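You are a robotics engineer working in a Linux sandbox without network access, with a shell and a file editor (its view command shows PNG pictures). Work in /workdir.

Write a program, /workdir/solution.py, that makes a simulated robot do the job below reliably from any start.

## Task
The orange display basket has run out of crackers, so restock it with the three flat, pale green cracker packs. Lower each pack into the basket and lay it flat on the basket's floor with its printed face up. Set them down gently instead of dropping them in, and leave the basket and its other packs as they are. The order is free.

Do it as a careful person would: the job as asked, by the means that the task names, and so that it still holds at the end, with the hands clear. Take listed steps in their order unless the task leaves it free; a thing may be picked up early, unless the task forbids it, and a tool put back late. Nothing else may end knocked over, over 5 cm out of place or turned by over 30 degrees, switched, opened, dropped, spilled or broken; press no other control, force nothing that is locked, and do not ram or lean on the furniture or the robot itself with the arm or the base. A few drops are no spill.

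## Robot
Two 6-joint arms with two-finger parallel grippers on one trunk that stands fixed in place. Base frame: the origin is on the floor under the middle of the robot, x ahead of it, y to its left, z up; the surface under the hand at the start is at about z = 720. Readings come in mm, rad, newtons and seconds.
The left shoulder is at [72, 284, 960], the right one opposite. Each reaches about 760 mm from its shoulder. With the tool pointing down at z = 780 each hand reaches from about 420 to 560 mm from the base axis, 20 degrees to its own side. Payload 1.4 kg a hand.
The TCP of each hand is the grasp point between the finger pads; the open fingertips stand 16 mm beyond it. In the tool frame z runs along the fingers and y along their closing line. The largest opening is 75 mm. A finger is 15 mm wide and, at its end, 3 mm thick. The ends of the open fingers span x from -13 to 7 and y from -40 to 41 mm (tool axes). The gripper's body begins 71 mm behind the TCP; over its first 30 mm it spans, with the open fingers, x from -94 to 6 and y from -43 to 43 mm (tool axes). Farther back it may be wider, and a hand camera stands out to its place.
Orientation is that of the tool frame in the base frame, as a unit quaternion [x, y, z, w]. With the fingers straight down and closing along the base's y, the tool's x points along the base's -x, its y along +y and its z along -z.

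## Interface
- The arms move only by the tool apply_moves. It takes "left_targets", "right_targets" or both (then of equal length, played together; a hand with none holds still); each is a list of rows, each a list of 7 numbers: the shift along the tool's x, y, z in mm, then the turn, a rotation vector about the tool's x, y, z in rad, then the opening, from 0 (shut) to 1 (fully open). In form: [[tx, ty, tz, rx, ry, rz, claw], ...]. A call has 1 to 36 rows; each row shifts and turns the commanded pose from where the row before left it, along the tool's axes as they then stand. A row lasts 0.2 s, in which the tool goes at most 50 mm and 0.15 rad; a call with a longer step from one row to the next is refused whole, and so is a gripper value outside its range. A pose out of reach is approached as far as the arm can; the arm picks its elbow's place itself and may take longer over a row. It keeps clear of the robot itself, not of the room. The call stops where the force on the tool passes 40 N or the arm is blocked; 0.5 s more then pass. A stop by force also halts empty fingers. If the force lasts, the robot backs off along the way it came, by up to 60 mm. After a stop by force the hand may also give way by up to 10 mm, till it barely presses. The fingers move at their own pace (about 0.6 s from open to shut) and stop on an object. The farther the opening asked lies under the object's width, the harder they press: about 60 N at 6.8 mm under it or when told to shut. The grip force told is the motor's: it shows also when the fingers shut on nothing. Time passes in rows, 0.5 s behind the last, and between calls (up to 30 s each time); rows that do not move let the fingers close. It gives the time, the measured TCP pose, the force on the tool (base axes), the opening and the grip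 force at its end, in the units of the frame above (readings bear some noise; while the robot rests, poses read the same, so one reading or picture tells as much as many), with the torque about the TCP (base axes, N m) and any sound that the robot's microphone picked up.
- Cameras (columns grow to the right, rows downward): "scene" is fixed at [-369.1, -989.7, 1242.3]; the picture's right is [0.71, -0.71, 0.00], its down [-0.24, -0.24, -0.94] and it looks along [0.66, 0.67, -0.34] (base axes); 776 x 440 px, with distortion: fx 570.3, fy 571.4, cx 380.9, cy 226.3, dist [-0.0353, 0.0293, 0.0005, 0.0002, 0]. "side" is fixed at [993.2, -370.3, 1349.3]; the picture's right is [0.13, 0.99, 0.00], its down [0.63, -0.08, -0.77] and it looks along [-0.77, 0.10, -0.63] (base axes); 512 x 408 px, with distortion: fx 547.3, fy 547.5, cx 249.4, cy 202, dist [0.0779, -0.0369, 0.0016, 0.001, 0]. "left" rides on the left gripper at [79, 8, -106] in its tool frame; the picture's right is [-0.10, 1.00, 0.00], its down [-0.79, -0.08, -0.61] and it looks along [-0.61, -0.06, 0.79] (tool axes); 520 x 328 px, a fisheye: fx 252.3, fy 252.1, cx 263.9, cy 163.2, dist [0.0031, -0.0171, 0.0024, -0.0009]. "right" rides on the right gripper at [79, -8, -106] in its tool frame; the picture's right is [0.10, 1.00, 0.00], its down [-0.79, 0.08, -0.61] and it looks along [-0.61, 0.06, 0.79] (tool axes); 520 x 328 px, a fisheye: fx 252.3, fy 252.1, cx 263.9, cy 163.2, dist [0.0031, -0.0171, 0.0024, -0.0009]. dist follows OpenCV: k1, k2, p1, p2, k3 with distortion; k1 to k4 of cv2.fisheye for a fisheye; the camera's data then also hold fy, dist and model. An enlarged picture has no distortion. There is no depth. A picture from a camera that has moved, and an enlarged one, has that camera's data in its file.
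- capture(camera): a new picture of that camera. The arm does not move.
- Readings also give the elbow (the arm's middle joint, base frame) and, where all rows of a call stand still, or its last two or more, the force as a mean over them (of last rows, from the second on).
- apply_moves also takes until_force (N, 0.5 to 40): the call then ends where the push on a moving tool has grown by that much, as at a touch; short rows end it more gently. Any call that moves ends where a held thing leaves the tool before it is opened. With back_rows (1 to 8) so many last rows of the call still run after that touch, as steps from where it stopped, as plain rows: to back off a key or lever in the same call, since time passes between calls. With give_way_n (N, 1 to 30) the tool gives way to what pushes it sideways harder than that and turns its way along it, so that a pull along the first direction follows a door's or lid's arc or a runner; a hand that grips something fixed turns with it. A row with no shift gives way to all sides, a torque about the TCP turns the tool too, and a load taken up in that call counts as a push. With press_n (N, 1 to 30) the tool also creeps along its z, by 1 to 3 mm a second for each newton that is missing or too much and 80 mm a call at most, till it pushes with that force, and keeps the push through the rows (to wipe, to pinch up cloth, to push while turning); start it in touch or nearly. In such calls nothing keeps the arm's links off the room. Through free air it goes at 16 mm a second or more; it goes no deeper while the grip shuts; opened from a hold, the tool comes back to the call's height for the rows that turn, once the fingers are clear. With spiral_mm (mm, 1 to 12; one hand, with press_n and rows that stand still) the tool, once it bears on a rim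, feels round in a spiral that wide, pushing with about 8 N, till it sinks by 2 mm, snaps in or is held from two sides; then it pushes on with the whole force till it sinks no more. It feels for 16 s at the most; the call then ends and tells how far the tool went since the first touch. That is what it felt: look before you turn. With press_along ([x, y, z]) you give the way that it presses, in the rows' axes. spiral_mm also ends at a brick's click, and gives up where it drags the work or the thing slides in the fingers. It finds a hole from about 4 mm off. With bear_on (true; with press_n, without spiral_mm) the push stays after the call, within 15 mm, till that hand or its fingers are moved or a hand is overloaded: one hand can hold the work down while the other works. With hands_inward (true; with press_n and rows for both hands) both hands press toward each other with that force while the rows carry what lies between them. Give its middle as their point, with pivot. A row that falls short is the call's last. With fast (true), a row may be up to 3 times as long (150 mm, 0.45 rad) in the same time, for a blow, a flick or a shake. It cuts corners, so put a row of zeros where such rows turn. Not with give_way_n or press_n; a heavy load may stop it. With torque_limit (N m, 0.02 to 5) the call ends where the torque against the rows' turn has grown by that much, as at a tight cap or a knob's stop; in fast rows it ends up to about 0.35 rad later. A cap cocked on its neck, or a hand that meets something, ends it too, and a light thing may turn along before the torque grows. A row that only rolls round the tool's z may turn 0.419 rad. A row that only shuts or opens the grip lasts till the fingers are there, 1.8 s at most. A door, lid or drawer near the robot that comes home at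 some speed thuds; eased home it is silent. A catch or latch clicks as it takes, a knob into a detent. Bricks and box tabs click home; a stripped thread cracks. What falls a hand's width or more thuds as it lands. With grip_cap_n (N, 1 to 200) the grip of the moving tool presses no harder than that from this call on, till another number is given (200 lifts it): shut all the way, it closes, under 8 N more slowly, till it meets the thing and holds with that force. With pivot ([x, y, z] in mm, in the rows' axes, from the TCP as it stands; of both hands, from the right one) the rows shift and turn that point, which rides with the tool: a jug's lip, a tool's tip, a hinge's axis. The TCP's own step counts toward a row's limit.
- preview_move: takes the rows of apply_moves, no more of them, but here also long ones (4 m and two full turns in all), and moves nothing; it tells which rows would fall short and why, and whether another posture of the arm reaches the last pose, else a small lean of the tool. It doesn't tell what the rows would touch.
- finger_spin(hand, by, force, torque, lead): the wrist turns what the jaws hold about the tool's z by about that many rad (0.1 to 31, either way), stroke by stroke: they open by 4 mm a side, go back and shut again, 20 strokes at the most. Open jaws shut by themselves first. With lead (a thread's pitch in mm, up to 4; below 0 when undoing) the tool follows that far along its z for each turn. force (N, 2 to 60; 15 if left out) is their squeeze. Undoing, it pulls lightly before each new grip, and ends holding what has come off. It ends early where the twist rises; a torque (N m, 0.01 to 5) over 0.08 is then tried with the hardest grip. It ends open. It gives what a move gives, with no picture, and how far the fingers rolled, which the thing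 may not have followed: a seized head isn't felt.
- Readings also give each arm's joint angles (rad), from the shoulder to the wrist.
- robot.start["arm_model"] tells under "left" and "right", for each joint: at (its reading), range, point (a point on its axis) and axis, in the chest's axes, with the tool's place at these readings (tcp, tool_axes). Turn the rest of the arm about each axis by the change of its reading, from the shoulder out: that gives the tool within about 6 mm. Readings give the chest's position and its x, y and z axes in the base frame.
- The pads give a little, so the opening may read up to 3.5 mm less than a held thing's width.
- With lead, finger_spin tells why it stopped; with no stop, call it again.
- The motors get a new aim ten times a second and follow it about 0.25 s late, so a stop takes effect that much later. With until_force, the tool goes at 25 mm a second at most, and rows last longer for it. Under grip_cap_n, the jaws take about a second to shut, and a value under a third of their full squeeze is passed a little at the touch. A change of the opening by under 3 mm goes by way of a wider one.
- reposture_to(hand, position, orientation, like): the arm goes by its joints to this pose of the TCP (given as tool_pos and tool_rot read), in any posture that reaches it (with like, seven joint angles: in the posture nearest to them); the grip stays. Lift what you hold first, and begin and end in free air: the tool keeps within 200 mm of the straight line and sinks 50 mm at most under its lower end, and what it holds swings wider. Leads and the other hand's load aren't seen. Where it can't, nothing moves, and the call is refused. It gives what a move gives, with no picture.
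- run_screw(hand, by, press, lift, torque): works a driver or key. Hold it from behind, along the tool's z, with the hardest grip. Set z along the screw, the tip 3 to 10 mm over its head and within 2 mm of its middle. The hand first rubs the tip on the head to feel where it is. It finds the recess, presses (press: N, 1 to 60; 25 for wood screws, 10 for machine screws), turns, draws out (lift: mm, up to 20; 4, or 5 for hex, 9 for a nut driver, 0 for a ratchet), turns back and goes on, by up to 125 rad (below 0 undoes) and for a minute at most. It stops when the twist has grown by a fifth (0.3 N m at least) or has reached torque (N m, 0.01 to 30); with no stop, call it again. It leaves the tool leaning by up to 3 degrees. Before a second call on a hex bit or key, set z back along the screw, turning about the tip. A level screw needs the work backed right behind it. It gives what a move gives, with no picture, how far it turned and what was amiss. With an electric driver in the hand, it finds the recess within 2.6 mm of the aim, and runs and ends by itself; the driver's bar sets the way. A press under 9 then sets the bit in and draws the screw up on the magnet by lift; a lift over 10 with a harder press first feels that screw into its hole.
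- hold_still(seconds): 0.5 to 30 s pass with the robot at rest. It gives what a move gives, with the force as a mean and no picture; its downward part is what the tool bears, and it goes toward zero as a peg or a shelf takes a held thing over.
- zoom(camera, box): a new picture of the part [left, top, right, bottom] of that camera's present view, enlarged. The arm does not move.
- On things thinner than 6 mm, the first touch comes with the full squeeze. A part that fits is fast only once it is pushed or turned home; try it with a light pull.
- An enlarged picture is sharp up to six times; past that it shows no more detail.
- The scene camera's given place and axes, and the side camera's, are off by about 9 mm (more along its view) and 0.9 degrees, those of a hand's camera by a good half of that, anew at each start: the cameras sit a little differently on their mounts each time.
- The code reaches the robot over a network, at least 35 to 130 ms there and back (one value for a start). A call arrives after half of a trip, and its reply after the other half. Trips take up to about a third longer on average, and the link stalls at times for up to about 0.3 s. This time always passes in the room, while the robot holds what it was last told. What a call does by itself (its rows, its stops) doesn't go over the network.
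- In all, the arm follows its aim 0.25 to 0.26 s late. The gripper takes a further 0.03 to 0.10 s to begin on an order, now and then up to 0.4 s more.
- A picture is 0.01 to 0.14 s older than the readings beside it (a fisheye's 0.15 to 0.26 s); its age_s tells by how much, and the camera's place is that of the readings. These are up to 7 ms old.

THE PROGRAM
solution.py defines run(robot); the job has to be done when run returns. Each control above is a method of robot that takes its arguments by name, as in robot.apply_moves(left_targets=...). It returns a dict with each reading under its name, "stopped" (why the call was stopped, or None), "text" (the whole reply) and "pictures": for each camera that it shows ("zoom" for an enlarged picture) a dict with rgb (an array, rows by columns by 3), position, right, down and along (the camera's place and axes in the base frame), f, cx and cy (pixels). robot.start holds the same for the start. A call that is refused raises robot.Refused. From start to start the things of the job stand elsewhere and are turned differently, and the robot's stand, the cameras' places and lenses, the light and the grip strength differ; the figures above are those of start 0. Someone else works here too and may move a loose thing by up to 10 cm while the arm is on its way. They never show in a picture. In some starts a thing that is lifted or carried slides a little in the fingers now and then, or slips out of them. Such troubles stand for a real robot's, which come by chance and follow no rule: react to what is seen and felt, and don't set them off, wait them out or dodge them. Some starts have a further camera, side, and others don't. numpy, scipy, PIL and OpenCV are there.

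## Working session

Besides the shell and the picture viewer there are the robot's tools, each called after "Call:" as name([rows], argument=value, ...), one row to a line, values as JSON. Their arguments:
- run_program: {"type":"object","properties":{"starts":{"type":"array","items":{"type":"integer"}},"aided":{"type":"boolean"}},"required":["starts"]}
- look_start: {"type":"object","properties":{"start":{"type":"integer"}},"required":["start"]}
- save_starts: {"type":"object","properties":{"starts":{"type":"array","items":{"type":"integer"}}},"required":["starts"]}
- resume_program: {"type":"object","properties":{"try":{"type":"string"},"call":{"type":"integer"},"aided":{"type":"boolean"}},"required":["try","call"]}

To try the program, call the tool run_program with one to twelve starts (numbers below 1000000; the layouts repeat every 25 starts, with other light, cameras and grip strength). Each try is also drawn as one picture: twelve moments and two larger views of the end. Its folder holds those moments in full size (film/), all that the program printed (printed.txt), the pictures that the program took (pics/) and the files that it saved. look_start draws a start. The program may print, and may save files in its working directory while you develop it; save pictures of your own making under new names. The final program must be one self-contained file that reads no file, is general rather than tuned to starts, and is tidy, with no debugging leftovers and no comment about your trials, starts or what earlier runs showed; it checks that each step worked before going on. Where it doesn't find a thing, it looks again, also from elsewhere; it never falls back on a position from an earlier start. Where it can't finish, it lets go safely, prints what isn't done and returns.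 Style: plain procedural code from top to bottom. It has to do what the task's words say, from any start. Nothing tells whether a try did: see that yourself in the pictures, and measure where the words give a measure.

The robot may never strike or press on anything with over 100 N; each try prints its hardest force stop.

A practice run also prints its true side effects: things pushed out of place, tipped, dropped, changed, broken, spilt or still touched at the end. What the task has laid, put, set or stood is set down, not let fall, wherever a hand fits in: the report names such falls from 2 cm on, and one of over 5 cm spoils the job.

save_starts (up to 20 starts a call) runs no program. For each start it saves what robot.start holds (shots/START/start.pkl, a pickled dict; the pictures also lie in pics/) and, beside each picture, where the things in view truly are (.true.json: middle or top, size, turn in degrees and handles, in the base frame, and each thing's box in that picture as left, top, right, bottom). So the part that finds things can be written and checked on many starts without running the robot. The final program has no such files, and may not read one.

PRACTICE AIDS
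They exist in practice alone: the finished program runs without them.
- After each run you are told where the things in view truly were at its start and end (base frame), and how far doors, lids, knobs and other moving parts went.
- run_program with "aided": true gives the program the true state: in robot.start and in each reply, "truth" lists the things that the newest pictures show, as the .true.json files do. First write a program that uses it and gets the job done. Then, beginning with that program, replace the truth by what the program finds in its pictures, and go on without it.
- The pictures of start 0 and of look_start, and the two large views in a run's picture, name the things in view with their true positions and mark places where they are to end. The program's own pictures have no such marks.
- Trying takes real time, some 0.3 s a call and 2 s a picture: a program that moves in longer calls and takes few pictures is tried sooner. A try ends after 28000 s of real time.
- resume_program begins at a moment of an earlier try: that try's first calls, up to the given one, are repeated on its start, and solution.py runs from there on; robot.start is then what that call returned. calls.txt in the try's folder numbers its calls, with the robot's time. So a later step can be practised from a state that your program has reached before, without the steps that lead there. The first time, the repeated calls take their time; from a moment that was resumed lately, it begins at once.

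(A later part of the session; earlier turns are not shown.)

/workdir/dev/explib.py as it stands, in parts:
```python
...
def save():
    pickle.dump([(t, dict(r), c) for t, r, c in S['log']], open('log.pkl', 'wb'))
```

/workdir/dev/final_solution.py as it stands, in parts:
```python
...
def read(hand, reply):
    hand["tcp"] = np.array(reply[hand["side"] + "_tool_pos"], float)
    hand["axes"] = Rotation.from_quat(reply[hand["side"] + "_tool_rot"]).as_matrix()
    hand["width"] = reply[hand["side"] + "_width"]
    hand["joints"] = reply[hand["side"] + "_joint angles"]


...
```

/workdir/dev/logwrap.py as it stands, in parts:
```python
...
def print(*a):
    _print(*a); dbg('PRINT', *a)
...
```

Call:
run_program(starts=[200,204,205,207,209,211,213,214,215,216,220,223])

```text
start 200: the program ran to its end; ended at 290 s after 277 calls; force stops 0; side effects: none; picture: runs/030_start200/film.png
truly, at the start (base frame, mm): cracker pack middle [351.0, -384.0, 725.0], turned -97.0 degrees; orange display basket top [449.0, -70.0, 726.0], turned -90.0 degrees; cracker pack middle [446.0, -463.0, 725.0], turned 93.0 degrees; cracker pack middle [558.0, -369.0, 725.0], turned 169.0 degrees; tea biscuit pack middle [338.0, -22.0, 759.0], turned -90.0 degrees; tea biscuit pack middle [313.0, 74.0, 759.0], turned -90.0 degrees; tea biscuit pack middle [325.0, 74.0, 759.0], turned -90.0 degrees; tea biscuit pack middle [337.0, 74.0, 759.0], turned -90.0 degrees; sandwich biscuit pack middle [353.0, 33.0, 753.0], turned -92.0 degrees; sandwich biscuit pack middle [369.0, 28.0, 753.0], turned -91.0 degrees; sandwich biscuit pack middle [384.0, 42.0, 753.0], turned -92.0 degrees; sandwich biscuit pack middle [400.0, 40.0, 753.0], turned -91.0 degrees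; sandwich biscuit pack middle [415.0, 42.0, 753.0], turned -91.0 degrees; sandwich biscuit pack middle [431.0, 38.0, 753.0], turned -91.0 degrees; sandwich biscuit pack middle [447.0, 38.0, 753.0], turned -91.0 degrees; display basket middle [455.0, -70.0, 802.0], turned -90.0 degrees
truly, at the end (base frame, mm): cracker pack middle [529.0, -135.0, 731.0], turned -179.0 degrees; orange display basket top [450.0, -70.0, 726.0], turned -90.0 degrees; cracker pack middle [369.0, -192.0, 731.0], turned 180.0 degrees; cracker pack middle [414.0, -107.0, 731.0], turned -180.0 degrees; crisp bag middle [367.0, 358.0, 741.0], turned 3.0 degrees; crisp bag middle [405.0, 209.0, 741.0], turned -89.0 degrees; tea biscuit pack middle [313.0, 74.0, 759.0], turned -90.0 degrees; tea biscuit pack middle [325.0, 74.0, 759.0], turned -90.0 degrees; tea biscuit pack middle [337.0, 74.0, 759.0], turned -90.0 degrees; sandwich biscuit pack middle [384.0, 42.0, 753.0], turned -91.0 degrees; sandwich biscuit pack middle [353.0, 33.0, 753.0], turned -92.0 degrees; sandwich biscuit pack middle [400.0, 40.0, 753.0], turned -91.0 degrees; sandwich biscuit pack middle [369.0, 28.0, 753.0], turned -91.0 degrees; sandwich biscuit pack middle [415.0, 42.0, 753.0], turned -91.0 degrees; sandwich biscuit pack middle [431.0, 38.0, 753.0], turned -91.0 degrees; sandwich biscuit pack middle [447.0, 38.0, 753.0], turned -91.0 degrees
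truly, parts that move: spray bottle trigger turns from 0 (shut) to 20 (open) degrees: -0 at the start, -0 to -0 on the way, -0 at the end; kitchen scale tare button slides from 0 (shut) to 2 (open) mm: -0 at the start, -0 to -0 on the way, -0 at the end
All three cracker packs lie on the basket's floor.

start 204: the program ran to its end; ended at 356 s after 310 calls; force stops 0; side effects: none; picture: runs/030_start204/film.png
truly, at the start (base frame, mm): cracker pack middle [450.0, -456.0, 725.0], turned -1.0 degrees; orange display basket top [521.0, -103.0, 726.0], turned 171.0 degrees; cracker pack middle [560.0, -390.0, 725.0], turned -90.0 degrees; cracker pack middle [659.0, -407.0, 725.0], turned -10.0 degrees; display basket middle [520.0, -108.0, 802.0], turned 171.0 degrees; tea biscuit pack middle [585.0, 1.0, 759.0], turned 171.0 degrees; basket lid middle [61.0, -496.0, 605.0], turned to 180.0 degrees (shut 0.0, open 180.0); crisp bag middle [505.0, 209.0, 741.0], turned -89.0 degrees; sandwich biscuit pack middle [630.0, -37.0, 753.0], turned 170.0 degrees; sandwich biscuit pack middle [631.0, -100.0, 753.0], turned 170.0 degrees; sandwich biscuit pack middle [637.0, -22.0, 753.0], turned 170.0 degrees; sandwich biscuit pack middle [628.0, -116.0, 753.0], turned 170.0 degrees; sandwich biscuit pack middle [637.0, -70.0, 753.0], turned 170.0 degrees; sandwich biscuit pack middle [637.0, -85.0, 753.0], turned 170.0 degrees; sandwich biscuit pack middle [641.0, -54.0, 753.0], turned 170.0 degrees; sandwich biscuit pack middle [629.0, -132.0, 753.0], turned 170.0 degrees
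truly, at the end (base frame, mm): cracker pack middle [399.0, -126.0, 731.0], turned 81.0 degrees; orange display basket top [521.0, -103.0, 726.0], turned 172.0 degrees; cracker pack middle [426.0, -12.0, 731.0], turned -100.0 degrees; cracker pack middle [507.0, -85.0, 731.0], turned 80.0 degrees; crisp bag middle [467.0, 358.0, 741.0], turned 3.0 degrees; crisp bag middle [505.0, 209.0, 741.0], turned -89.0 degrees; sandwich biscuit pack middle [613.0, -224.0, 753.0], turned 170.0 degrees; display basket middle [520.0, -108.0, 802.0], turned 172.0 degrees; sandwich biscuit pack middle [612.0, -208.0, 753.0], turned 170.0 degrees; sandwich biscuit pack middle [616.0, -193.0, 753.0], turned 170.0 degrees
truly, parts that move: basket lid turns from 0 (shut) to 180 (open) degrees: 180 at the start, 180 to 180 on the way, 180 at the end; spray bottle trigger turns from 0 (shut) to 20 (open) degrees: -0 at the start, -0 to -0 on the way, -0 at the end; kitchen scale tare button slides from 0 (shut) to 2 (open) mm: -0 at the start, -0 to -0 on the way, -0 at the end
All three cracker packs lie on the basket's floor.

start 205: the program ran to its end; ended at 297 s after 267 calls; force stops 0; side effects: none; picture: runs/030_start205/film.png
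truly, at the start (base frame, mm): cracker pack middle [362.0, -484.0, 725.0], turned -3.0 degrees; orange display basket top [449.0, -70.0, 726.0], turned -90.0 degrees; cracker pack middle [476.0, -375.0, 725.0], turned -91.0 degrees; cracker pack middle [606.0, -375.0, 725.0], turned -96.0 degrees; tea biscuit pack middle [338.0, -22.0, 759.0], turned -90.0 degrees; tea biscuit pack middle [313.0, 74.0, 759.0], turned -90.0 degrees; sandwich biscuit pack middle [353.0, 33.0, 753.0], turned -92.0 degrees; tea biscuit pack middle [325.0, 74.0, 759.0], turned -90.0 degrees; tea biscuit pack middle [337.0, 74.0, 759.0], turned -90.0 degrees; sandwich biscuit pack middle [369.0, 28.0, 753.0], turned -91.0 degrees; sandwich biscuit pack middle [384.0, 42.0, 753.0], turned -92.0 degrees; sandwich biscuit pack middle [400.0, 40.0, 753.0], turned -91.0 degrees; sandwich biscuit pack middle [415.0, 42.0, 753.0], turned -91.0 degrees; sandwich biscuit pack middle [431.0, 38.0, 753.0], turned -91.0 degrees; display basket middle [455.0, -70.0, 802.0], turned -90.0 degrees; sandwich biscuit pack middle [447.0, 38.0, 753.0], turned -91.0 degrees
truly, at the end (base frame, mm): cracker pack middle [402.0, -103.0, 731.0], turned 0.0 degrees; orange display basket top [449.0, -70.0, 726.0], turned -90.0 degrees; cracker pack middle [507.0, -96.0, 731.0], turned -90.0 degrees; cracker pack middle [448.0, -191.0, 731.0], turned 180.0 degrees; crisp bag middle [367.0, 358.0, 741.0], turned 3.0 degrees; crisp bag middle [405.0, 209.0, 741.0], turned -89.0 degrees; tea biscuit pack middle [313.0, 74.0, 759.0], turned -90.0 degrees; tea biscuit pack middle [325.0, 74.0, 759.0], turned -90.0 degrees; tea biscuit pack middle [337.0, 74.0, 759.0], turned -90.0 degrees; sandwich biscuit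 pack middle [384.0, 42.0, 753.0], turned -92.0 degrees; sandwich biscuit pack middle [353.0, 33.0, 753.0], turned -92.0 degrees; sandwich biscuit pack middle [400.0, 40.0, 753.0], turned -91.0 degrees; sandwich biscuit pack middle [369.0, 28.0, 753.0], turned -91.0 degrees; sandwich biscuit pack middle [415.0, 42.0, 753.0], turned -91.0 degrees; sandwich biscuit pack middle [431.0, 38.0, 753.0], turned -91.0 degrees; sandwich biscuit pack middle [447.0, 38.0, 753.0], turned -91.0 degrees
truly, parts that move: spray bottle trigger turns from 0 (shut) to 20 (open) degrees: -0 at the start, -0 to -0 on the way, -0 at the end; kitchen scale tare button slides from 0 (shut) to 2 (open) mm: -0 at the start, -0 to -0 on the way, -0 at the end
All three cracker packs lie on the basket's floor.

start 207: the program ran to its end; ended at 312 s after 311 calls; force stops 0; side effects: none; picture: runs/030_start207/film.png
truly, at the start (base frame, mm): cracker pack middle [448.0, -363.0, 725.0], turned 0.0 degrees; orange display basket top [528.0, -81.0, 726.0], turned -174.0 degrees; cracker pack middle [524.0, -514.0, 725.0], turned -14.0 degrees; cracker pack middle [676.0, -361.0, 725.0], turned 21.0 degrees; display basket middle [529.0, -87.0, 802.0], turned -174.0 degrees; crisp bag middle [455.0, 209.0, 741.0], turned -89.0 degrees; tea biscuit pack middle [565.0, 35.0, 759.0], turned -174.0 degrees; sandwich biscuit pack middle [618.0, 9.0, 753.0], turned -175.0 degrees; sandwich biscuit pack middle [621.0, 25.0, 753.0], turned -175.0 degrees; sandwich biscuit pack middle [633.0, -5.0, 753.0], turned -175.0 degrees; sandwich biscuit pack middle [632.0, -20.0, 753.0], turned -175.0 degrees; basket lid middle [11.0, -496.0, 605.0], turned to 180.0 degrees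 (shut 0.0, open 180.0); sandwich biscuit pack middle [636.0, -36.0, 753.0], turned -175.0 degrees; sandwich biscuit pack middle [634.0, -52.0, 753.0], turned -175.0 degrees; sandwich biscuit pack middle [636.0, -67.0, 753.0], turned -175.0 degrees; sandwich biscuit pack middle [641.0, -82.0, 753.0], turned -175.0 degrees
truly, at the end (base frame, mm): cracker pack middle [504.0, -146.0, 731.0], turned -84.0 degrees; orange display basket top [528.0, -81.0, 726.0], turned -174.0 degrees; cracker pack middle [421.0, -158.0, 731.0], turned -84.0 degrees; cracker pack middle [439.0, -32.0, 731.0], turned 95.0 degrees; crisp bag middle [417.0, 358.0, 741.0], turned 3.0 degrees; crisp bag middle [455.0, 209.0, 741.0], turned -89.0 degrees; tea biscuit pack middle [565.0, 35.0, 759.0], turned -174.0 degrees
truly, parts that move: basket lid turns from 0 (shut) to 180 (open) degrees: 180 at the start, 180 to 180 on the way, 180 at the end; spray bottle trigger turns from 0 (shut) to 20 (open) degrees: -0 at the start, -0 to -0 on the way, -0 at the end; kitchen scale tare button slides from 0 (shut) to 2 (open) mm: -0 at the start, -0 to -0 on the way, -0 at the end
All three cracker packs lie on the basket's floor.

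start 209: the program ran to its end; ended at 305 s after 278 calls; force stops 0; side effects: none; picture: runs/030_start209/film.png
truly, at the start (base frame, mm): cracker pack middle [397.0, -431.0, 725.0], turned 171.0 degrees; orange display basket top [499.0, -70.0, 726.0], turned -90.0 degrees; cracker pack middle [554.0, -377.0, 725.0], turned -21.0 degrees; cracker pack middle [544.0, -486.0, 725.0], turned -1.0 degrees; tea biscuit pack middle [388.0, -21.0, 759.0], turned -90.0 degrees; tea biscuit pack middle [363.0, 74.0, 759.0], turned -90.0 degrees; tea biscuit pack middle [375.0, 74.0, 759.0], turned -90.0 degrees; sandwich biscuit pack middle [403.0, 33.0, 753.0], turned -92.0 degrees; tea biscuit pack middle [387.0, 74.0, 759.0], turned -90.0 degrees; sandwich biscuit pack middle [419.0, 28.0, 753.0], turned -91.0 degrees; sandwich biscuit pack middle [434.0, 42.0, 753.0], turned -92.0 degrees; sandwich biscuit pack middle [450.0, 40.0, 753.0], turned -91.0 degrees; sandwich biscuit pack middle [465.0, 42.0, 753.0], turned -91.0 degrees; sandwich biscuit pack middle [481.0, 38.0, 753.0], turned -91.0 degrees; display basket middle [505.0, -70.0, 802.0], turned -90.0 degrees; sandwich biscuit pack middle [497.0, 38.0, 753.0], turned -91.0 degrees
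truly, at the end (base frame, mm): cracker pack middle [554.0, -177.0, 731.0], turned -180.0 degrees; orange display basket top [499.0, -70.0, 726.0], turned -90.0 degrees; cracker pack middle [518.0, -81.0, 731.0], turned 0.0 degrees; cracker pack middle [454.0, -183.0, 731.0], turned 0.0 degrees; crisp bag middle [417.0, 358.0, 741.0], turned 3.0 degrees; crisp bag middle [455.0, 209.0, 741.0], turned -89.0 degrees; tea biscuit pack middle [363.0, 74.0, 759.0], turned -90.0 degrees; tea biscuit pack middle [375.0, 74.0, 759.0], turned -90.0 degrees; tea biscuit pack middle [387.0, 74.0, 759.0], turned -90.0 degrees; sandwich biscuit pack middle [403.0, 33.0, 753.0], turned -92.0 degrees; sandwich biscuit pack middle [434.0, 42.0, 753.0], turned -91.0 degrees; sandwich biscuit pack middle [419.0, 28.0, 753.0], turned -91.0 degrees; sandwich biscuit pack middle [450.0, 40.0, 753.0], turned -91.0 degrees; sandwich biscuit pack middle [465.0, 42.0, 753.0], turned -91.0 degrees; sandwich biscuit pack middle [481.0, 38.0, 753.0], turned -91.0 degrees; sandwich biscuit pack middle [497.0, 38.0, 753.0], turned -91.0 degrees
truly, parts that move: spray bottle trigger turns from 0 (shut) to 20 (open) degrees: -0 at the start, -0 to -0 on the way, -0 at the end; kitchen scale tare button slides from 0 (shut) to 2 (open) mm: -0 at the start, -0 to -0 on the way, -0 at the end
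All three cracker packs lie on the basket's floor.

start 211: the program ran to its end; ended at 377 s after 332 calls; force stops 0; side effects: none; picture: runs/030_start211/film.png
truly, at the start (base frame, mm): cracker pack middle [449.0, -371.0, 725.0], turned -159.0 degrees; orange display basket top [549.0, -70.0, 726.0], turned -90.0 degrees; cracker pack middle [560.0, -390.0, 725.0], turned -90.0 degrees; cracker pack middle [659.0, -377.0, 725.0], turned -114.0 degrees; tea biscuit pack middle [438.0, -21.0, 759.0], turned -90.0 degrees; tea biscuit pack middle [413.0, 74.0, 759.0], turned -90.0 degrees; tea biscuit pack middle [425.0, 74.0, 759.0], turned -90.0 degrees; tea biscuit pack middle [437.0, 74.0, 759.0], turned -90.0 degrees; sandwich biscuit pack middle [453.0, 33.0, 753.0], turned -92.0 degrees; sandwich biscuit pack middle [469.0, 28.0, 753.0], turned -91.0 degrees; sandwich biscuit pack middle [484.0, 42.0, 753.0], turned -92.0 degrees; sandwich biscuit pack middle [500.0, 40.0, 753.0], turned -91.0 degrees; sandwich biscuit pack middle [515.0, 42.0, 753.0], turned -91.0 degrees; sandwich biscuit pack middle [531.0, 38.0, 753.0], turned -91.0 degrees; sandwich biscuit pack middle [547.0, 38.0, 753.0], turned -91.0 degrees; display basket middle [555.0, -70.0, 802.0], turned -90.0 degrees
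truly, at the end (base frame, mm): cracker pack middle [511.0, -89.0, 731.0], turned 90.0 degrees; orange display basket top [549.0, -70.0, 726.0], turned -90.0 degrees; cracker pack middle [593.0, -174.0, 731.0], turned 180.0 degrees; cracker pack middle [486.0, -182.0, 731.0], turned 180.0 degrees; crisp bag middle [467.0, 358.0, 741.0], turned 3.0 degrees; crisp bag middle [505.0, 209.0, 741.0], turned -89.0 degrees; tea biscuit pack middle [413.0, 74.0, 759.0], turned -90.0 degrees; tea biscuit pack middle [425.0, 74.0, 759.0], turned -90.0 degrees; tea biscuit pack middle [437.0, 74.0, 759.0], turned -90.0 degrees; sandwich biscuit pack middle [453.0, 33.0, 753.0], turned -92.0 degrees; sandwich biscuit pack middle [484.0, 42.0, 753.0], turned -91.0 degrees; sandwich biscuit pack middle [469.0, 28.0, 753.0], turned -91.0 degrees; sandwich biscuit pack middle [500.0, 40.0, 753.0], turned -91.0 degrees; sandwich biscuit pack middle [515.0, 42.0, 753.0], turned -91.0 degrees; tea biscuit pack middle [438.0, -21.0, 759.0], turned -90.0 degrees; sandwich biscuit pack middle [531.0, 38.0, 753.0], turned -91.0 degrees
truly, parts that move: basket lid turns from 0 (shut) to 180 (open) degrees: 180 at the start, 180 to 180 on the way, 180 at the end; spray bottle trigger turns from 0 (shut) to 20 (open) degrees: -0 at the start, -0 to -0 on the way, -0 at the end; kitchen scale tare button slides from 0 (shut) to 2 (open) mm: -0 at the start, -0 to -0 on the way, -0 at the end
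All three cracker packs lie on the basket's floor.

start 213: the program ran to its end; ended at 324 s after 303 calls; force stops 0; side effects: none; picture: runs/030_start213/film.png
truly, at the start (base frame, mm): cracker pack middle [353.0, -436.0, 725.0], turned 42.0 degrees; orange display basket top [413.0, -84.0, 726.0], turned -6.0 degrees; cracker pack middle [460.0, -390.0, 725.0], turned -90.0 degrees; cracker pack middle [631.0, -396.0, 725.0], turned -115.0 degrees; sandwich biscuit pack middle [310.0, -12.0, 753.0], turned -8.0 degrees; sandwich biscuit pack middle [314.0, 3.0, 753.0], turned -8.0 degrees; sandwich biscuit pack middle [309.0, -28.0, 753.0], turned -8.0 degrees; sandwich biscuit pack middle [318.0, 18.0, 753.0], turned -8.0 degrees; sandwich biscuit pack middle [317.0, 34.0, 753.0], turned -8.0 degrees; sandwich biscuit pack middle [305.0, -43.0, 753.0], turned -8.0 degrees; sandwich biscuit pack middle [304.0, -59.0, 753.0], turned -7.0 degrees; sandwich biscuit pack middle [306.0, -75.0, 753.0], turned -8.0 degrees; sandwich biscuit pack middle [304.0, -90.0, 753.0], turned -7.0 degrees; sandwich biscuit pack middle [298.0, -105.0, 753.0], turned -8.0 degrees; sandwich biscuit pack middle [299.0, -121.0, 753.0], turned -8.0 degrees; display basket middle [414.0, -78.0, 802.0], turned -6.0 degrees
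truly, at the end (base frame, mm): cracker pack middle [539.0, -80.0, 731.0], turned -5.0 degrees; orange display basket top [413.0, -84.0, 726.0], turned -6.0 degrees; cracker pack middle [455.0, -35.0, 731.0], turned -95.0 degrees; cracker pack middle [487.0, -161.0, 731.0], turned 175.0 degrees; crisp bag middle [367.0, 358.0, 741.0], turned 3.0 degrees; crisp bag middle [405.0, 209.0, 741.0], turned -89.0 degrees; tea biscuit pack middle [255.0, -203.0, 759.0], turned -6.0 degrees; tea biscuit pack middle [353.0, -189.0, 759.0], turned -6.0 degrees; tea biscuit pack middle [257.0, -191.0, 759.0], turned -6.0 degrees; sandwich biscuit pack middle [317.0, 34.0, 753.0], turned -8.0 degrees; tea biscuit pack middle [258.0, -180.0, 759.0], turned -6.0 degrees; sandwich biscuit pack middle [318.0, 18.0, 753.0], turned -8.0 degrees; sandwich biscuit pack middle [301.0, -168.0, 753.0], turned -8.0 degrees; sandwich biscuit pack middle [314.0, 3.0, 753.0], turned -8.0 degrees; sandwich biscuit pack middle [307.0, -153.0, 753.0], turned -8.0 degrees; sandwich biscuit pack middle [310.0, -13.0, 753.0], turned -8.0 degrees
truly, parts that move: spray bottle trigger turns from 0 (shut) to 20 (open) degrees: -0 at the start, -0 to -0 on the way, -0 at the end; kitchen scale tare button slides from 0 (shut) to 2 (open) mm: -0 at the start, -0 to -0 on the way, -0 at the end
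All three cracker packs lie on the basket's floor.

start 214: the program ran to its end; ended at 305 s after 278 calls; force stops 0; side effects: none; picture: runs/030_start214/film.png
truly, at the start (base frame, mm): cracker pack middle [455.0, -516.0, 725.0], turned 111.0 degrees; orange display basket top [535.0, -79.0, 726.0], turned 177.0 degrees; cracker pack middle [440.0, -369.0, 725.0], turned 30.0 degrees; cracker pack middle [708.0, -364.0, 725.0], turned 108.0 degrees; display basket middle [535.0, -84.0, 802.0], turned 177.0 degrees; crisp bag middle [455.0, 209.0, 741.0], turned -89.0 degrees; tea biscuit pack middle [589.0, 31.0, 759.0], turned 177.0 degrees; basket lid middle [11.0, -496.0, 605.0], turned to 180.0 degrees (shut 0.0, open 180.0); sandwich biscuit pack middle [637.0, -2.0, 753.0], turned 176.0 degrees; sandwich biscuit pack middle [642.0, 13.0, 753.0], turned 176.0 degrees; sandwich biscuit pack middle [647.0, -34.0, 753.0], turned 176.0 degrees; sandwich biscuit pack middle [644.0, -65.0, 753.0], turned 176.0 degrees; sandwich biscuit pack middle [643.0, -80.0, 753.0], turned 176.0 degrees; sandwich biscuit pack middle [650.0, -18.0, 753.0], turned 176.0 degrees; sandwich biscuit pack middle [649.0, -49.0, 753.0], turned 176.0 degrees; sandwich biscuit pack middle [646.0, -96.0, 753.0], turned 176.0 degrees
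truly, at the end (base frame, mm): cracker pack middle [521.0, -40.0, 731.0], turned 177.0 degrees; orange display basket top [535.0, -78.0, 726.0], turned 177.0 degrees; cracker pack middle [424.0, -2.0, 731.0], turned 87.0 degrees; cracker pack middle [495.0, -133.0, 731.0], turned 177.0 degrees; crisp bag middle [417.0, 358.0, 741.0], turned 3.0 degrees; crisp bag middle [455.0, 209.0, 741.0], turned -89.0 degrees; tea biscuit pack middle [589.0, 31.0, 759.0], turned 177.0 degrees
truly, parts that move: basket lid turns from 0 (shut) to 180 (open) degrees: 180 at the start, 180 to 180 on the way, 180 at the end; spray bottle trigger turns from 0 (shut) to 20 (open) degrees: -0 at the start, -0 to -0 on the way, -0 at the end; kitchen scale tare button slides from 0 (shut) to 2 (open) mm: -0 at the start, -0 to -0 on the way, -0 at the end
All three cracker packs lie on the basket's floor.

start 215: the program ran to its end; ended at 290 s after 278 calls; force stops 0; side effects: none; picture: runs/030_start215/film.png
truly, at the start (base frame, mm): cracker pack middle [511.0, -384.0, 725.0], turned -172.0 degrees; orange display basket top [501.0, -91.0, 726.0], turned -174.0 degrees; cracker pack middle [561.0, -505.0, 725.0], turned -134.0 degrees; cracker pack middle [662.0, -380.0, 725.0], turned -171.0 degrees; display basket middle [502.0, -97.0, 802.0], turned -174.0 degrees; tea biscuit pack middle [537.0, 25.0, 759.0], turned -174.0 degrees; crisp bag middle [455.0, 209.0, 741.0], turned -89.0 degrees; sandwich biscuit pack middle [590.0, 0.0, 753.0], turned -175.0 degrees; sandwich biscuit pack middle [593.0, 16.0, 753.0], turned -175.0 degrees; sandwich biscuit pack middle [605.0, -30.0, 753.0], turned -175.0 degrees; sandwich biscuit pack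 middle [606.0, -14.0, 753.0], turned -175.0 degrees; sandwich biscuit pack middle [607.0, -61.0, 753.0], turned -175.0 degrees; sandwich biscuit pack middle [609.0, -45.0, 753.0], turned -175.0 degrees; sandwich biscuit pack middle [608.0, -77.0, 753.0], turned -175.0 degrees; sandwich biscuit pack middle [614.0, -92.0, 753.0], turned -175.0 degrees; sandwich biscuit pack middle [616.0, -107.0, 753.0], turned -175.0 degrees
truly, at the end (base frame, mm): cracker pack middle [471.0, -53.0, 731.0], turned 96.0 degrees; orange display basket top [501.0, -91.0, 726.0], turned -174.0 degrees; cracker pack middle [458.0, -158.0, 731.0], turned 96.0 degrees; cracker pack middle [373.0, -59.0, 731.0], turned -83.0 degrees; crisp bag middle [417.0, 358.0, 741.0], turned 3.0 degrees; crisp bag middle [455.0, 209.0, 741.0], turned -89.0 degrees; tea biscuit pack middle [537.0, 25.0, 759.0], turned -174.0 degrees; display basket middle [502.0, -97.0, 802.0], turned -174.0 degrees
truly, parts that move: basket lid turns from 0 (shut) to 180 (open) degrees: 180 at the start, 180 to 180 on the way, 180 at the end; spray bottle trigger turns from 0 (shut) to 20 (open) degrees: -0 at the start, -0 to -0 on the way, -0 at the end; kitchen scale tare button slides from 0 (shut) to 2 (open) mm: -0 at the start, -0 to -0 on the way, -0 at the end
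All three cracker packs lie on the basket's floor.

start 216: the program ran to its end; ended at 298 s after 277 calls; force stops 0; side effects: none; picture: runs/030_start216/film.png
truly, at the start (base frame, mm): cracker pack middle [406.0, -477.0, 725.0], turned 1.0 degrees; orange display basket top [489.0, -109.0, 726.0], turned 1.0 degrees; cracker pack middle [483.0, -361.0, 725.0], turned -154.0 degrees; cracker pack middle [634.0, -397.0, 725.0], turned 9.0 degrees; sandwich biscuit pack middle [378.0, -5.0, 753.0], turned 0.0 degrees; sandwich biscuit pack middle [379.0, -36.0, 753.0], turned 0.0 degrees; sandwich biscuit pack middle [381.0, -21.0, 753.0], turned 0.0 degrees; sandwich biscuit pack middle [378.0, -52.0, 753.0], turned 0.0 degrees; sandwich biscuit pack middle [379.0, -68.0, 753.0], turned 0.0 degrees; sandwich biscuit pack middle [376.0, -83.0, 753.0], turned 0.0 degrees; sandwich biscuit pack middle [377.0, -99.0, 753.0], turned 0.0 degrees; tea biscuit pack middle [349.0, -248.0, 759.0], turned 1.0 degrees; tea biscuit pack middle [348.0, -237.0, 759.0], turned 1.0 degrees; sandwich biscuit pack middle [381.0, -114.0, 753.0], turned 0.0 degrees; tea biscuit pack middle [348.0, -225.0, 759.0], turned 1.0 degrees; sandwich biscuit pack middle [381.0, -130.0, 753.0], turned 0.0 degrees
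truly, at the end (base frame, mm): cracker pack middle [614.0, -72.0, 731.0], turned 1.0 degrees; orange display basket top [489.0, -109.0, 726.0], turned 1.0 degrees; cracker pack middle [560.0, -172.0, 731.0], turned -179.0 degrees; cracker pack middle [525.0, -36.0, 731.0], turned 91.0 degrees; crisp bag middle [417.0, 358.0, 741.0], turned 3.0 degrees; crisp bag middle [455.0, 209.0, 741.0], turned -89.0 degrees; tea biscuit pack middle [349.0, -248.0, 759.0], turned 1.0 degrees; tea biscuit pack middle [348.0, -237.0, 759.0], turned 1.0 degrees; tea biscuit pack middle [348.0, -225.0, 759.0], turned 1.0 degrees; sandwich biscuit pack middle [389.0, -208.0, 753.0], turned 0.0 degrees; tea biscuit pack middle [444.0, -221.0, 759.0], turned 1.0 degrees; sandwich biscuit pack middle [393.0, -192.0, 753.0], turned 0.0 degrees; sandwich biscuit pack middle [379.0, -177.0, 753.0], turned 0.0 degrees; sandwich biscuit pack middle [381.0, -161.0, 753.0], turned 0.0 degrees; sandwich biscuit pack middle [378.0, -146.0, 753.0], turned 0.0 degrees; sandwich biscuit pack middle [378.0, -5.0, 753.0], turned 0.0 degrees
truly, parts that move: spray bottle trigger turns from 0 (shut) to 20 (open) degrees: -0 at the start, -0 to -0 on the way, -0 at the end; kitchen scale tare button slides from 0 (shut) to 2 (open) mm: -0 at the start, -0 to -0 on the way, -0 at the end
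All three cracker packs lie on the basket's floor.

start 220: the program ran to its end; ended at 305 s after 280 calls; force stops 0; side effects: none; picture: runs/030_start220/film.png
truly, at the start (base frame, mm): cracker pack middle [400.0, -439.0, 725.0], turned 9.0 degrees; orange display basket top [472.0, -78.0, 726.0], turned -4.0 degrees; cracker pack middle [558.0, -508.0, 725.0], turned 169.0 degrees; cracker pack middle [603.0, -367.0, 725.0], turned -106.0 degrees; sandwich biscuit pack middle [361.0, -42.0, 753.0], turned -5.0 degrees; sandwich biscuit pack middle [361.0, -57.0, 753.0], turned -5.0 degrees; sandwich biscuit pack middle [365.0, -26.0, 753.0], turned -5.0 degrees; sandwich biscuit pack middle [364.0, -73.0, 753.0], turned -5.0 degrees; sandwich biscuit pack middle [366.0, -11.0, 753.0], turned -5.0 degrees; sandwich biscuit pack middle [362.0, -89.0, 753.0], turned -5.0 degrees; sandwich biscuit pack middle [369.0, 5.0, 753.0], turned -5.0 degrees; sandwich biscuit pack middle [358.0, -104.0, 753.0], turned -5.0 degrees; sandwich biscuit pack middle [372.0, 20.0, 753.0], turned -6.0 degrees; sandwich biscuit pack middle [359.0, -120.0, 753.0], turned -5.0 degrees; sandwich biscuit pack middle [370.0, 36.0, 753.0], turned -5.0 degrees; sandwich biscuit pack middle [356.0, -135.0, 753.0], turned -5.0 degrees
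truly, at the end (base frame, mm): cracker pack middle [586.0, -76.0, 731.0], turned -3.0 degrees; orange display basket top [472.0, -78.0, 726.0], turned -4.0 degrees; cracker pack middle [567.0, -158.0, 731.0], turned 176.0 degrees; cracker pack middle [497.0, -22.0, 731.0], turned -94.0 degrees; crisp bag middle [417.0, 358.0, 741.0], turned 3.0 degrees; crisp bag middle [455.0, 209.0, 741.0], turned -89.0 degrees; tea biscuit pack middle [319.0, -204.0, 759.0], turned -4.0 degrees; tea biscuit pack middle [319.0, -192.0, 759.0], turned -4.0 degrees; tea biscuit pack middle [321.0, -180.0, 759.0], turned -4.0 degrees; sandwich biscuit pack middle [370.0, 36.0, 753.0], turned -5.0 degrees; tea biscuit pack middle [416.0, -186.0, 759.0], turned -4.0 degrees; sandwich biscuit pack middle [362.0, -167.0, 753.0], turned -5.0 degrees; sandwich biscuit pack middle [372.0, 20.0, 753.0], turned -6.0 degrees; sandwich biscuit pack middle [368.0, -152.0, 753.0], turned -5.0 degrees; sandwich biscuit pack middle [369.0, 5.0, 753.0], turned -5.0 degrees; sandwich biscuit pack middle [356.0, -135.0, 753.0], turned -5.0 degrees
truly, parts that move: spray bottle trigger turns from 0 (shut) to 20 (open) degrees: -0 at the start, -0 to -0 on the way, -0 at the end; kitchen scale tare button slides from 0 (shut) to 2 (open) mm: -0 at the start, -0 to -0 on the way, -0 at the end
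All three cracker packs lie on the basket's floor.

start 223: the program ran to its end; ended at 335 s after 325 calls; force stops 0; side effects: none; picture: runs/030_start223/film.png
truly, at the start (base frame, mm): cracker pack middle [407.0, -477.0, 725.0], turned -112.0 degrees; orange display basket top [474.0, -111.0, 726.0], turned 2.0 degrees; cracker pack middle [516.0, -487.0, 725.0], turned 70.0 degrees; cracker pack middle [707.0, -399.0, 725.0], turned 93.0 degrees; sandwich biscuit pack middle [362.0, -55.0, 753.0], turned 0.0 degrees; sandwich biscuit pack middle [364.0, -39.0, 753.0], turned 0.0 degrees; sandwich biscuit pack middle [365.0, -24.0, 753.0], turned 0.0 degrees; sandwich biscuit pack middle [362.0, -8.0, 753.0], turned 0.0 degrees; sandwich biscuit pack middle [363.0, -70.0, 753.0], turned 0.0 degrees; sandwich biscuit pack middle [361.0, -86.0, 753.0], turned 1.0 degrees; sandwich biscuit pack middle [362.0, -102.0, 753.0], turned 1.0 degrees; sandwich biscuit pack middle [366.0, -117.0, 753.0], turned 1.0 degrees; sandwich biscuit pack middle [367.0, -133.0, 753.0], turned 1.0 degrees; sandwich biscuit pack middle [364.0, -149.0, 753.0], turned 1.0 degrees; sandwich biscuit pack middle [366.0, -164.0, 753.0], turned 1.0 degrees; sandwich biscuit pack middle [365.0, -180.0, 753.0], turned 0.0 degrees
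truly, at the end (base frame, mm): cracker pack middle [497.0, -139.0, 731.0], turned -87.0 degrees; orange display basket top [474.0, -111.0, 726.0], turned 2.0 degrees; cracker pack middle [606.0, -136.0, 731.0], turned 2.0 degrees; cracker pack middle [525.0, -37.0, 731.0], turned 2.0 degrees; crisp bag middle [417.0, 358.0, 741.0], turned 3.0 degrees; tea biscuit pack middle [335.0, -251.0, 759.0], turned 2.0 degrees; crisp bag middle [455.0, 209.0, 741.0], turned -89.0 degrees; tea biscuit pack middle [334.0, -240.0, 759.0], turned 2.0 degrees; tea biscuit pack middle [334.0, -228.0, 759.0], turned 2.0 degrees; sandwich biscuit pack middle [375.0, -211.0, 753.0], turned 0.0 degrees; tea biscuit pack middle [430.0, -224.0, 759.0], turned 2.0 degrees; sandwich biscuit pack middle [379.0, -195.0, 753.0], turned 1.0 degrees; sandwich biscuit pack middle [365.0, -180.0, 753.0], turned 0.0 degrees; sandwich biscuit pack middle [366.0, -164.0, 753.0], turned 1.0 degrees; sandwich biscuit pack middle [364.0, -149.0, 753.0], turned 1.0 degrees; sandwich biscuit pack middle [362.0, -8.0, 753.0], turned 0.0 degrees
truly, parts that move: basket lid turns from 0 (shut) to 180 (open) degrees: 180 at the start, 180 to 180 on the way, 180 at the end; spray bottle trigger turns from 0 (shut) to 20 (open) degrees: -0 at the start, -0 to -0 on the way, -0 at the end; kitchen scale tare button slides from 0 (shut) to 2 (open) mm: -0 at the start, -0 to -0 on the way, -0 at the end
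All three cracker packs lie on the basket's floor.
```

```bash
cd /workdir && md5sum solution.py && wc -l solution.py && ls runs | tail -15 && ls runs/030_start200 runs/030_start200/pics runs/030_start200/film | head -80
```

```text
2fabd75be9ef6c3cc4239b6df9c1ca38  solution.py
1204 solution.py
029_start160
029_start162
029_start163
030_start200
030_start204
030_start205
030_start207
030_start209
030_start211
030_start213
030_start214
030_start215
030_start216
030_start220
030_start223
runs/030_start200:
calls.txt
film
film.png
pics
printed.txt
solution.py

runs/030_start200/film:
00_0s.png
01_20s.png
02_45s.png
03_64s.png
04_80s.png
05_97s.png
06_123s.png
07_145s.png
08_173s.png
09_205s.png
10_256s.png
11_290s.png

runs/030_start200/pics:
000_left.json
000_left.png
000_right.json
000_right.png
000_scene.json
000_scene.png
000_side.json
000_side.png
001_left.json
001_left.png
004_right.json
004_right.png
007_right.json
007_right.png
008_zoom.json
008_zoom.png
010_right.json
010_right.png
011_zoom.json
011_zoom.png
014_right.json
014_right.png
016_right.json
016_right.png
017_zoom.json
017_zoom.png
020_right.json
020_right.png
021_zoom.json
021_zoom.png
023_right.json
023_right.png
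024_zoom.json
024_zoom.png
027_right.json
027_right.png
028_zoom.json
028_zoom.png
029_zoom.json
029_zoom.png
030_zoom.json
030_zoom.png
031_zoom.json
031_zoom.png
033_zoom.json
033_zoom.png
036_zoom.json
036_zoom.png
038_zoom.json
038_zoom.png
044_zoom.json
044_zoom.png
048_zoom.json
048_zoom.png
050_zoom.json
050_zoom.png
063_zoom.json
```

```bash
cd /workdir && cat > /tmp/sheet.py <<'E'
import glob,os
from PIL import Image, ImageDraw
ds=sorted(glob.glob('runs/030_start*'))
W,H=520,400
sheet=Image.new('RGB',(W*4,H*3))
for i,d in enumerate(ds):
    fs=sorted(glob.glob(d+'/pics/*zoom.png'))
    im=Image.open(fs[-1]).convert('RGB')
    print(d,fs[-3:],im.size, open(d+'/printed.txt').read()[-200:].strip())
    im.thumbnail((W,H))
    ImageDraw.Draw(im).text((4,4),d[-3:],fill=(255,0,0))
    sheet.paste(im,((i%4)*W,(i//4)*H))
sheet.save('/tmp/sheet030.png')
E
python3 /tmp/sheet.py
```

```text
runs/030_start200 ['runs/030_start200/pics/303_zoom.png', 'runs/030_start200/pics/306_zoom.png', 'runs/030_start200/pics/310_zoom.png'] (520, 520) All three cracker packs lie on the basket's floor.
runs/030_start204 ['runs/030_start204/pics/339_zoom.png', 'runs/030_start204/pics/342_zoom.png', 'runs/030_start204/pics/346_zoom.png'] (520, 520) All three cracker packs lie on the basket's floor.
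runs/030_start205 ['runs/030_start205/pics/293_zoom.png', 'runs/030_start205/pics/296_zoom.png', 'runs/030_start205/pics/300_zoom.png'] (520, 520) All three cracker packs lie on the basket's floor.
runs/030_start207 ['runs/030_start207/pics/339_zoom.png', 'runs/030_start207/pics/342_zoom.png', 'runs/030_start207/pics/345_zoom.png'] (520, 520) All three cracker packs lie on the basket's floor.
runs/030_start209 ['runs/030_start209/pics/305_zoom.png', 'runs/030_start209/pics/309_zoom.png', 'runs/030_start209/pics/312_zoom.png'] (520, 520) All three cracker packs lie on the basket's floor.
runs/030_start211 ['runs/030_start211/pics/362_zoom.png', 'runs/030_start211/pics/365_zoom.png', 'runs/030_start211/pics/368_zoom.png'] (520, 520) All three cracker packs lie on the basket's floor.
runs/030_start213 ['runs/030_start213/pics/330_zoom.png', 'runs/030_start213/pics/333_zoom.png', 'runs/030_start213/pics/336_zoom.png'] (520, 520) All three cracker packs lie on the basket's floor.
runs/030_start214 ['runs/030_start214/pics/304_zoom.png', 'runs/030_start214/pics/307_zoom.png', 'runs/030_start214/pics/310_zoom.png'] (520, 520) All three cracker packs lie on the basket's floor.
runs/030_start215 ['runs/030_start215/pics/304_zoom.png', 'runs/030_start215/pics/307_zoom.png', 'runs/030_start215/pics/310_zoom.png'] (520, 520) All three cracker packs lie on the basket's floor.
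runs/030_start216 ['runs/030_start216/pics/303_zoom.png', 'runs/030_start216/pics/306_zoom.png', 'runs/030_start216/pics/309_zoom.png'] (520, 520) All three cracker packs lie on the basket's floor.
runs/030_start220 ['runs/030_start220/pics/306_zoom.png', 'runs/030_start220/pics/309_zoom.png', 'runs/030_start220/pics/312_zoom.png'] (520, 520) All three cracker packs lie on the basket's floor.
runs/030_start223 ['runs/030_start223/pics/353_zoom.png', 'runs/030_start223/pics/356_zoom.png', 'runs/030_start223/pics/359_zoom.png'] (520, 520) All three cracker packs lie on the basket's floor.
```

View /tmp/sheet030.png

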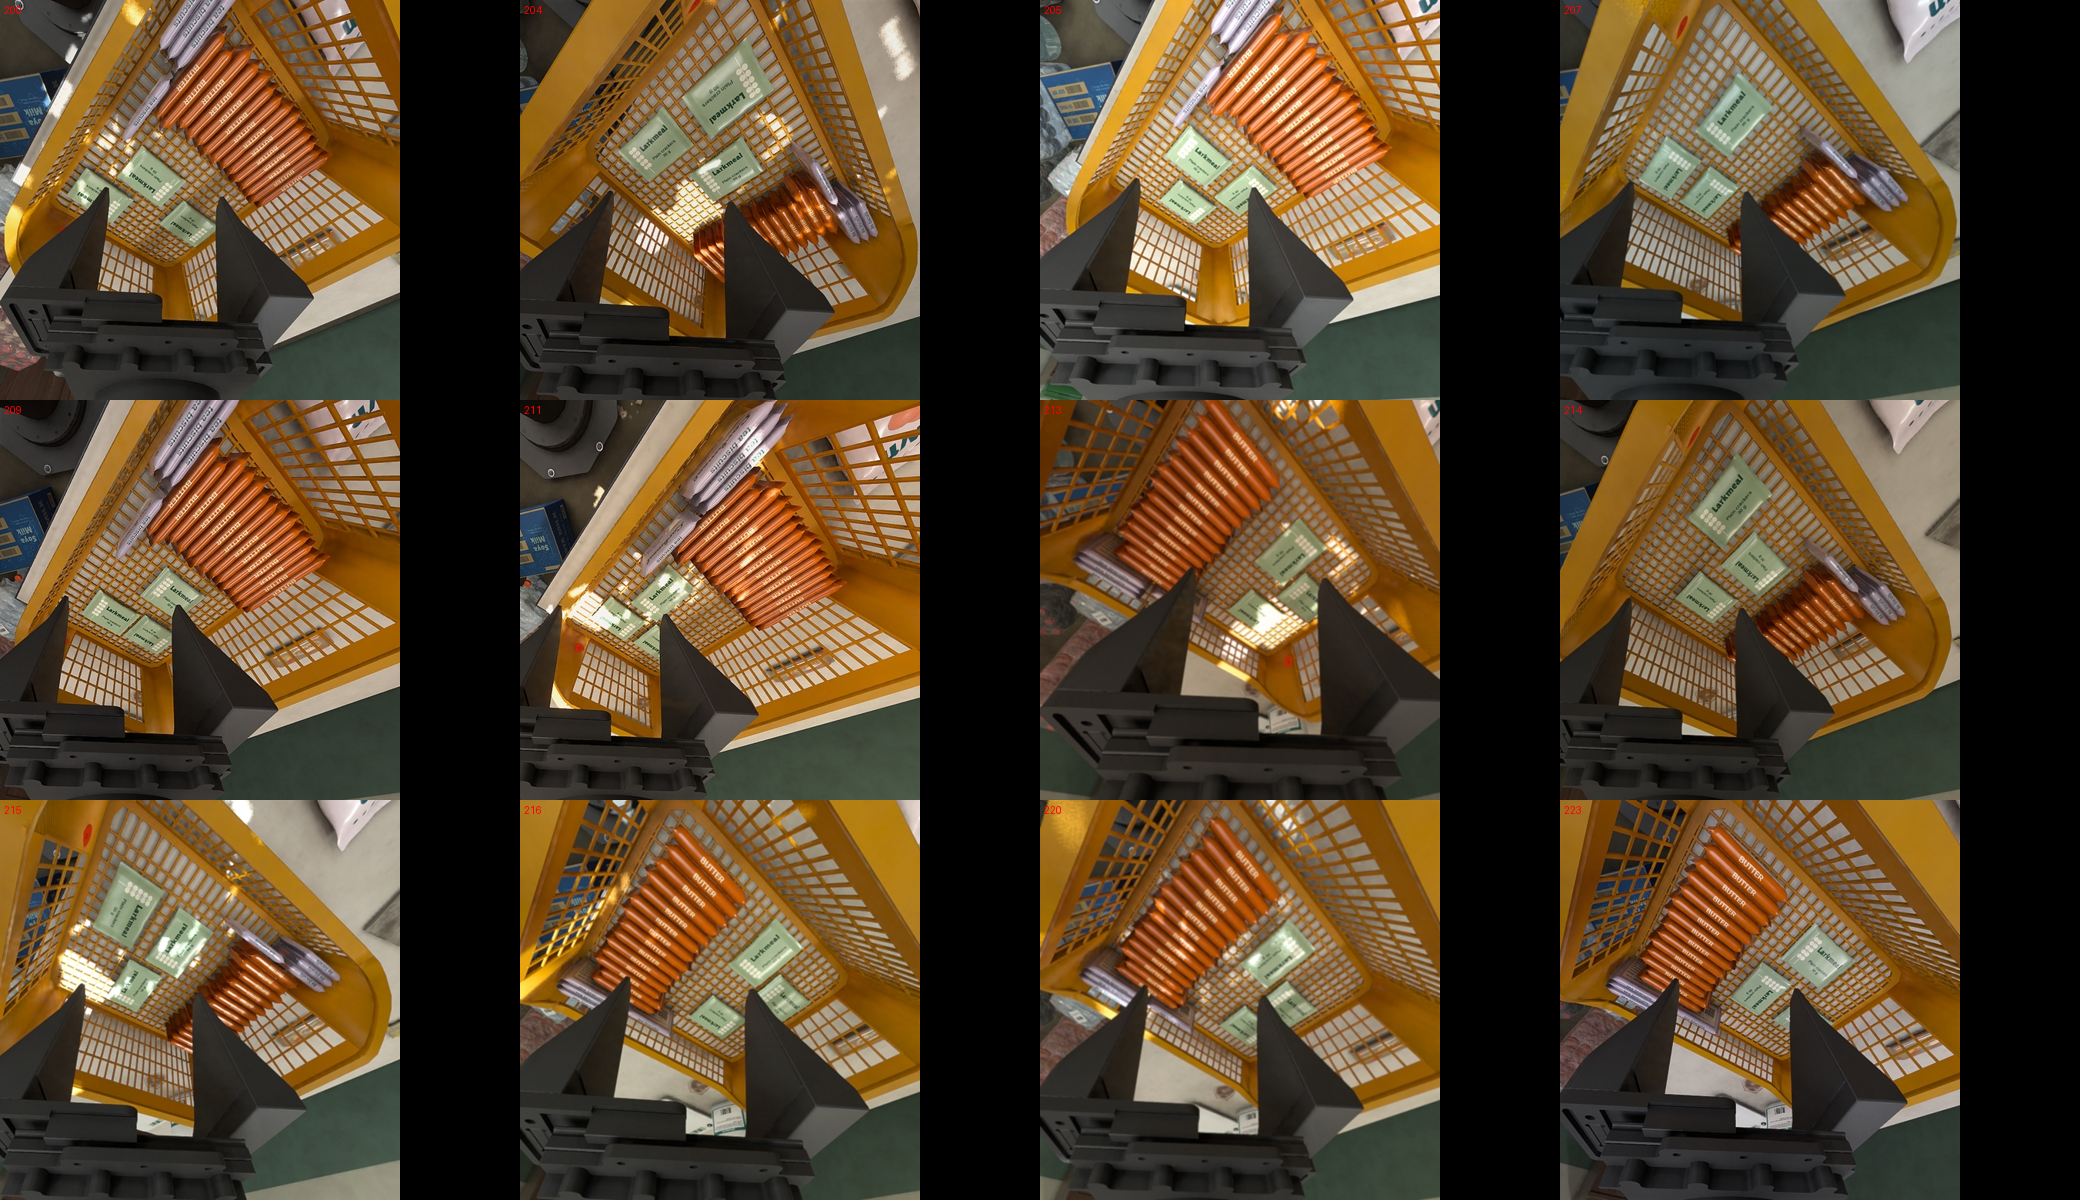

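```bash
cd /workdir && cat > /tmp/sheet2.py <<'E'
import glob
from PIL import Image, ImageDraw
S=640
sheet=Image.new('RGB',(S*3,S*3))
for r,s in enumerate((211,213,223)):
    fs=sorted(glob.glob(f'runs/030_start{s}/pics/*zoom.png'))[-3:]
    for c,f in enumerate(fs):
        im=Image.open(f).convert('RGB').crop((30,0,460,430)).resize((S,S),Image.LANCZOS)
        ImageDraw.Draw(im).text((4,4),f[9:],fill=(255,0,0))
        sheet.paste(im,(c*S,r*S))
sheet.save('/tmp/sheet030b.png')
E
python3 /tmp/sheet2.py; cmp solution.py runs/030_start223/solution.py && echo same; grep -nE "open\(|pickle|truth|imwrite|\.save\(" solution.py | head
```

```text
same
```

View /tmp/sheet030b.png

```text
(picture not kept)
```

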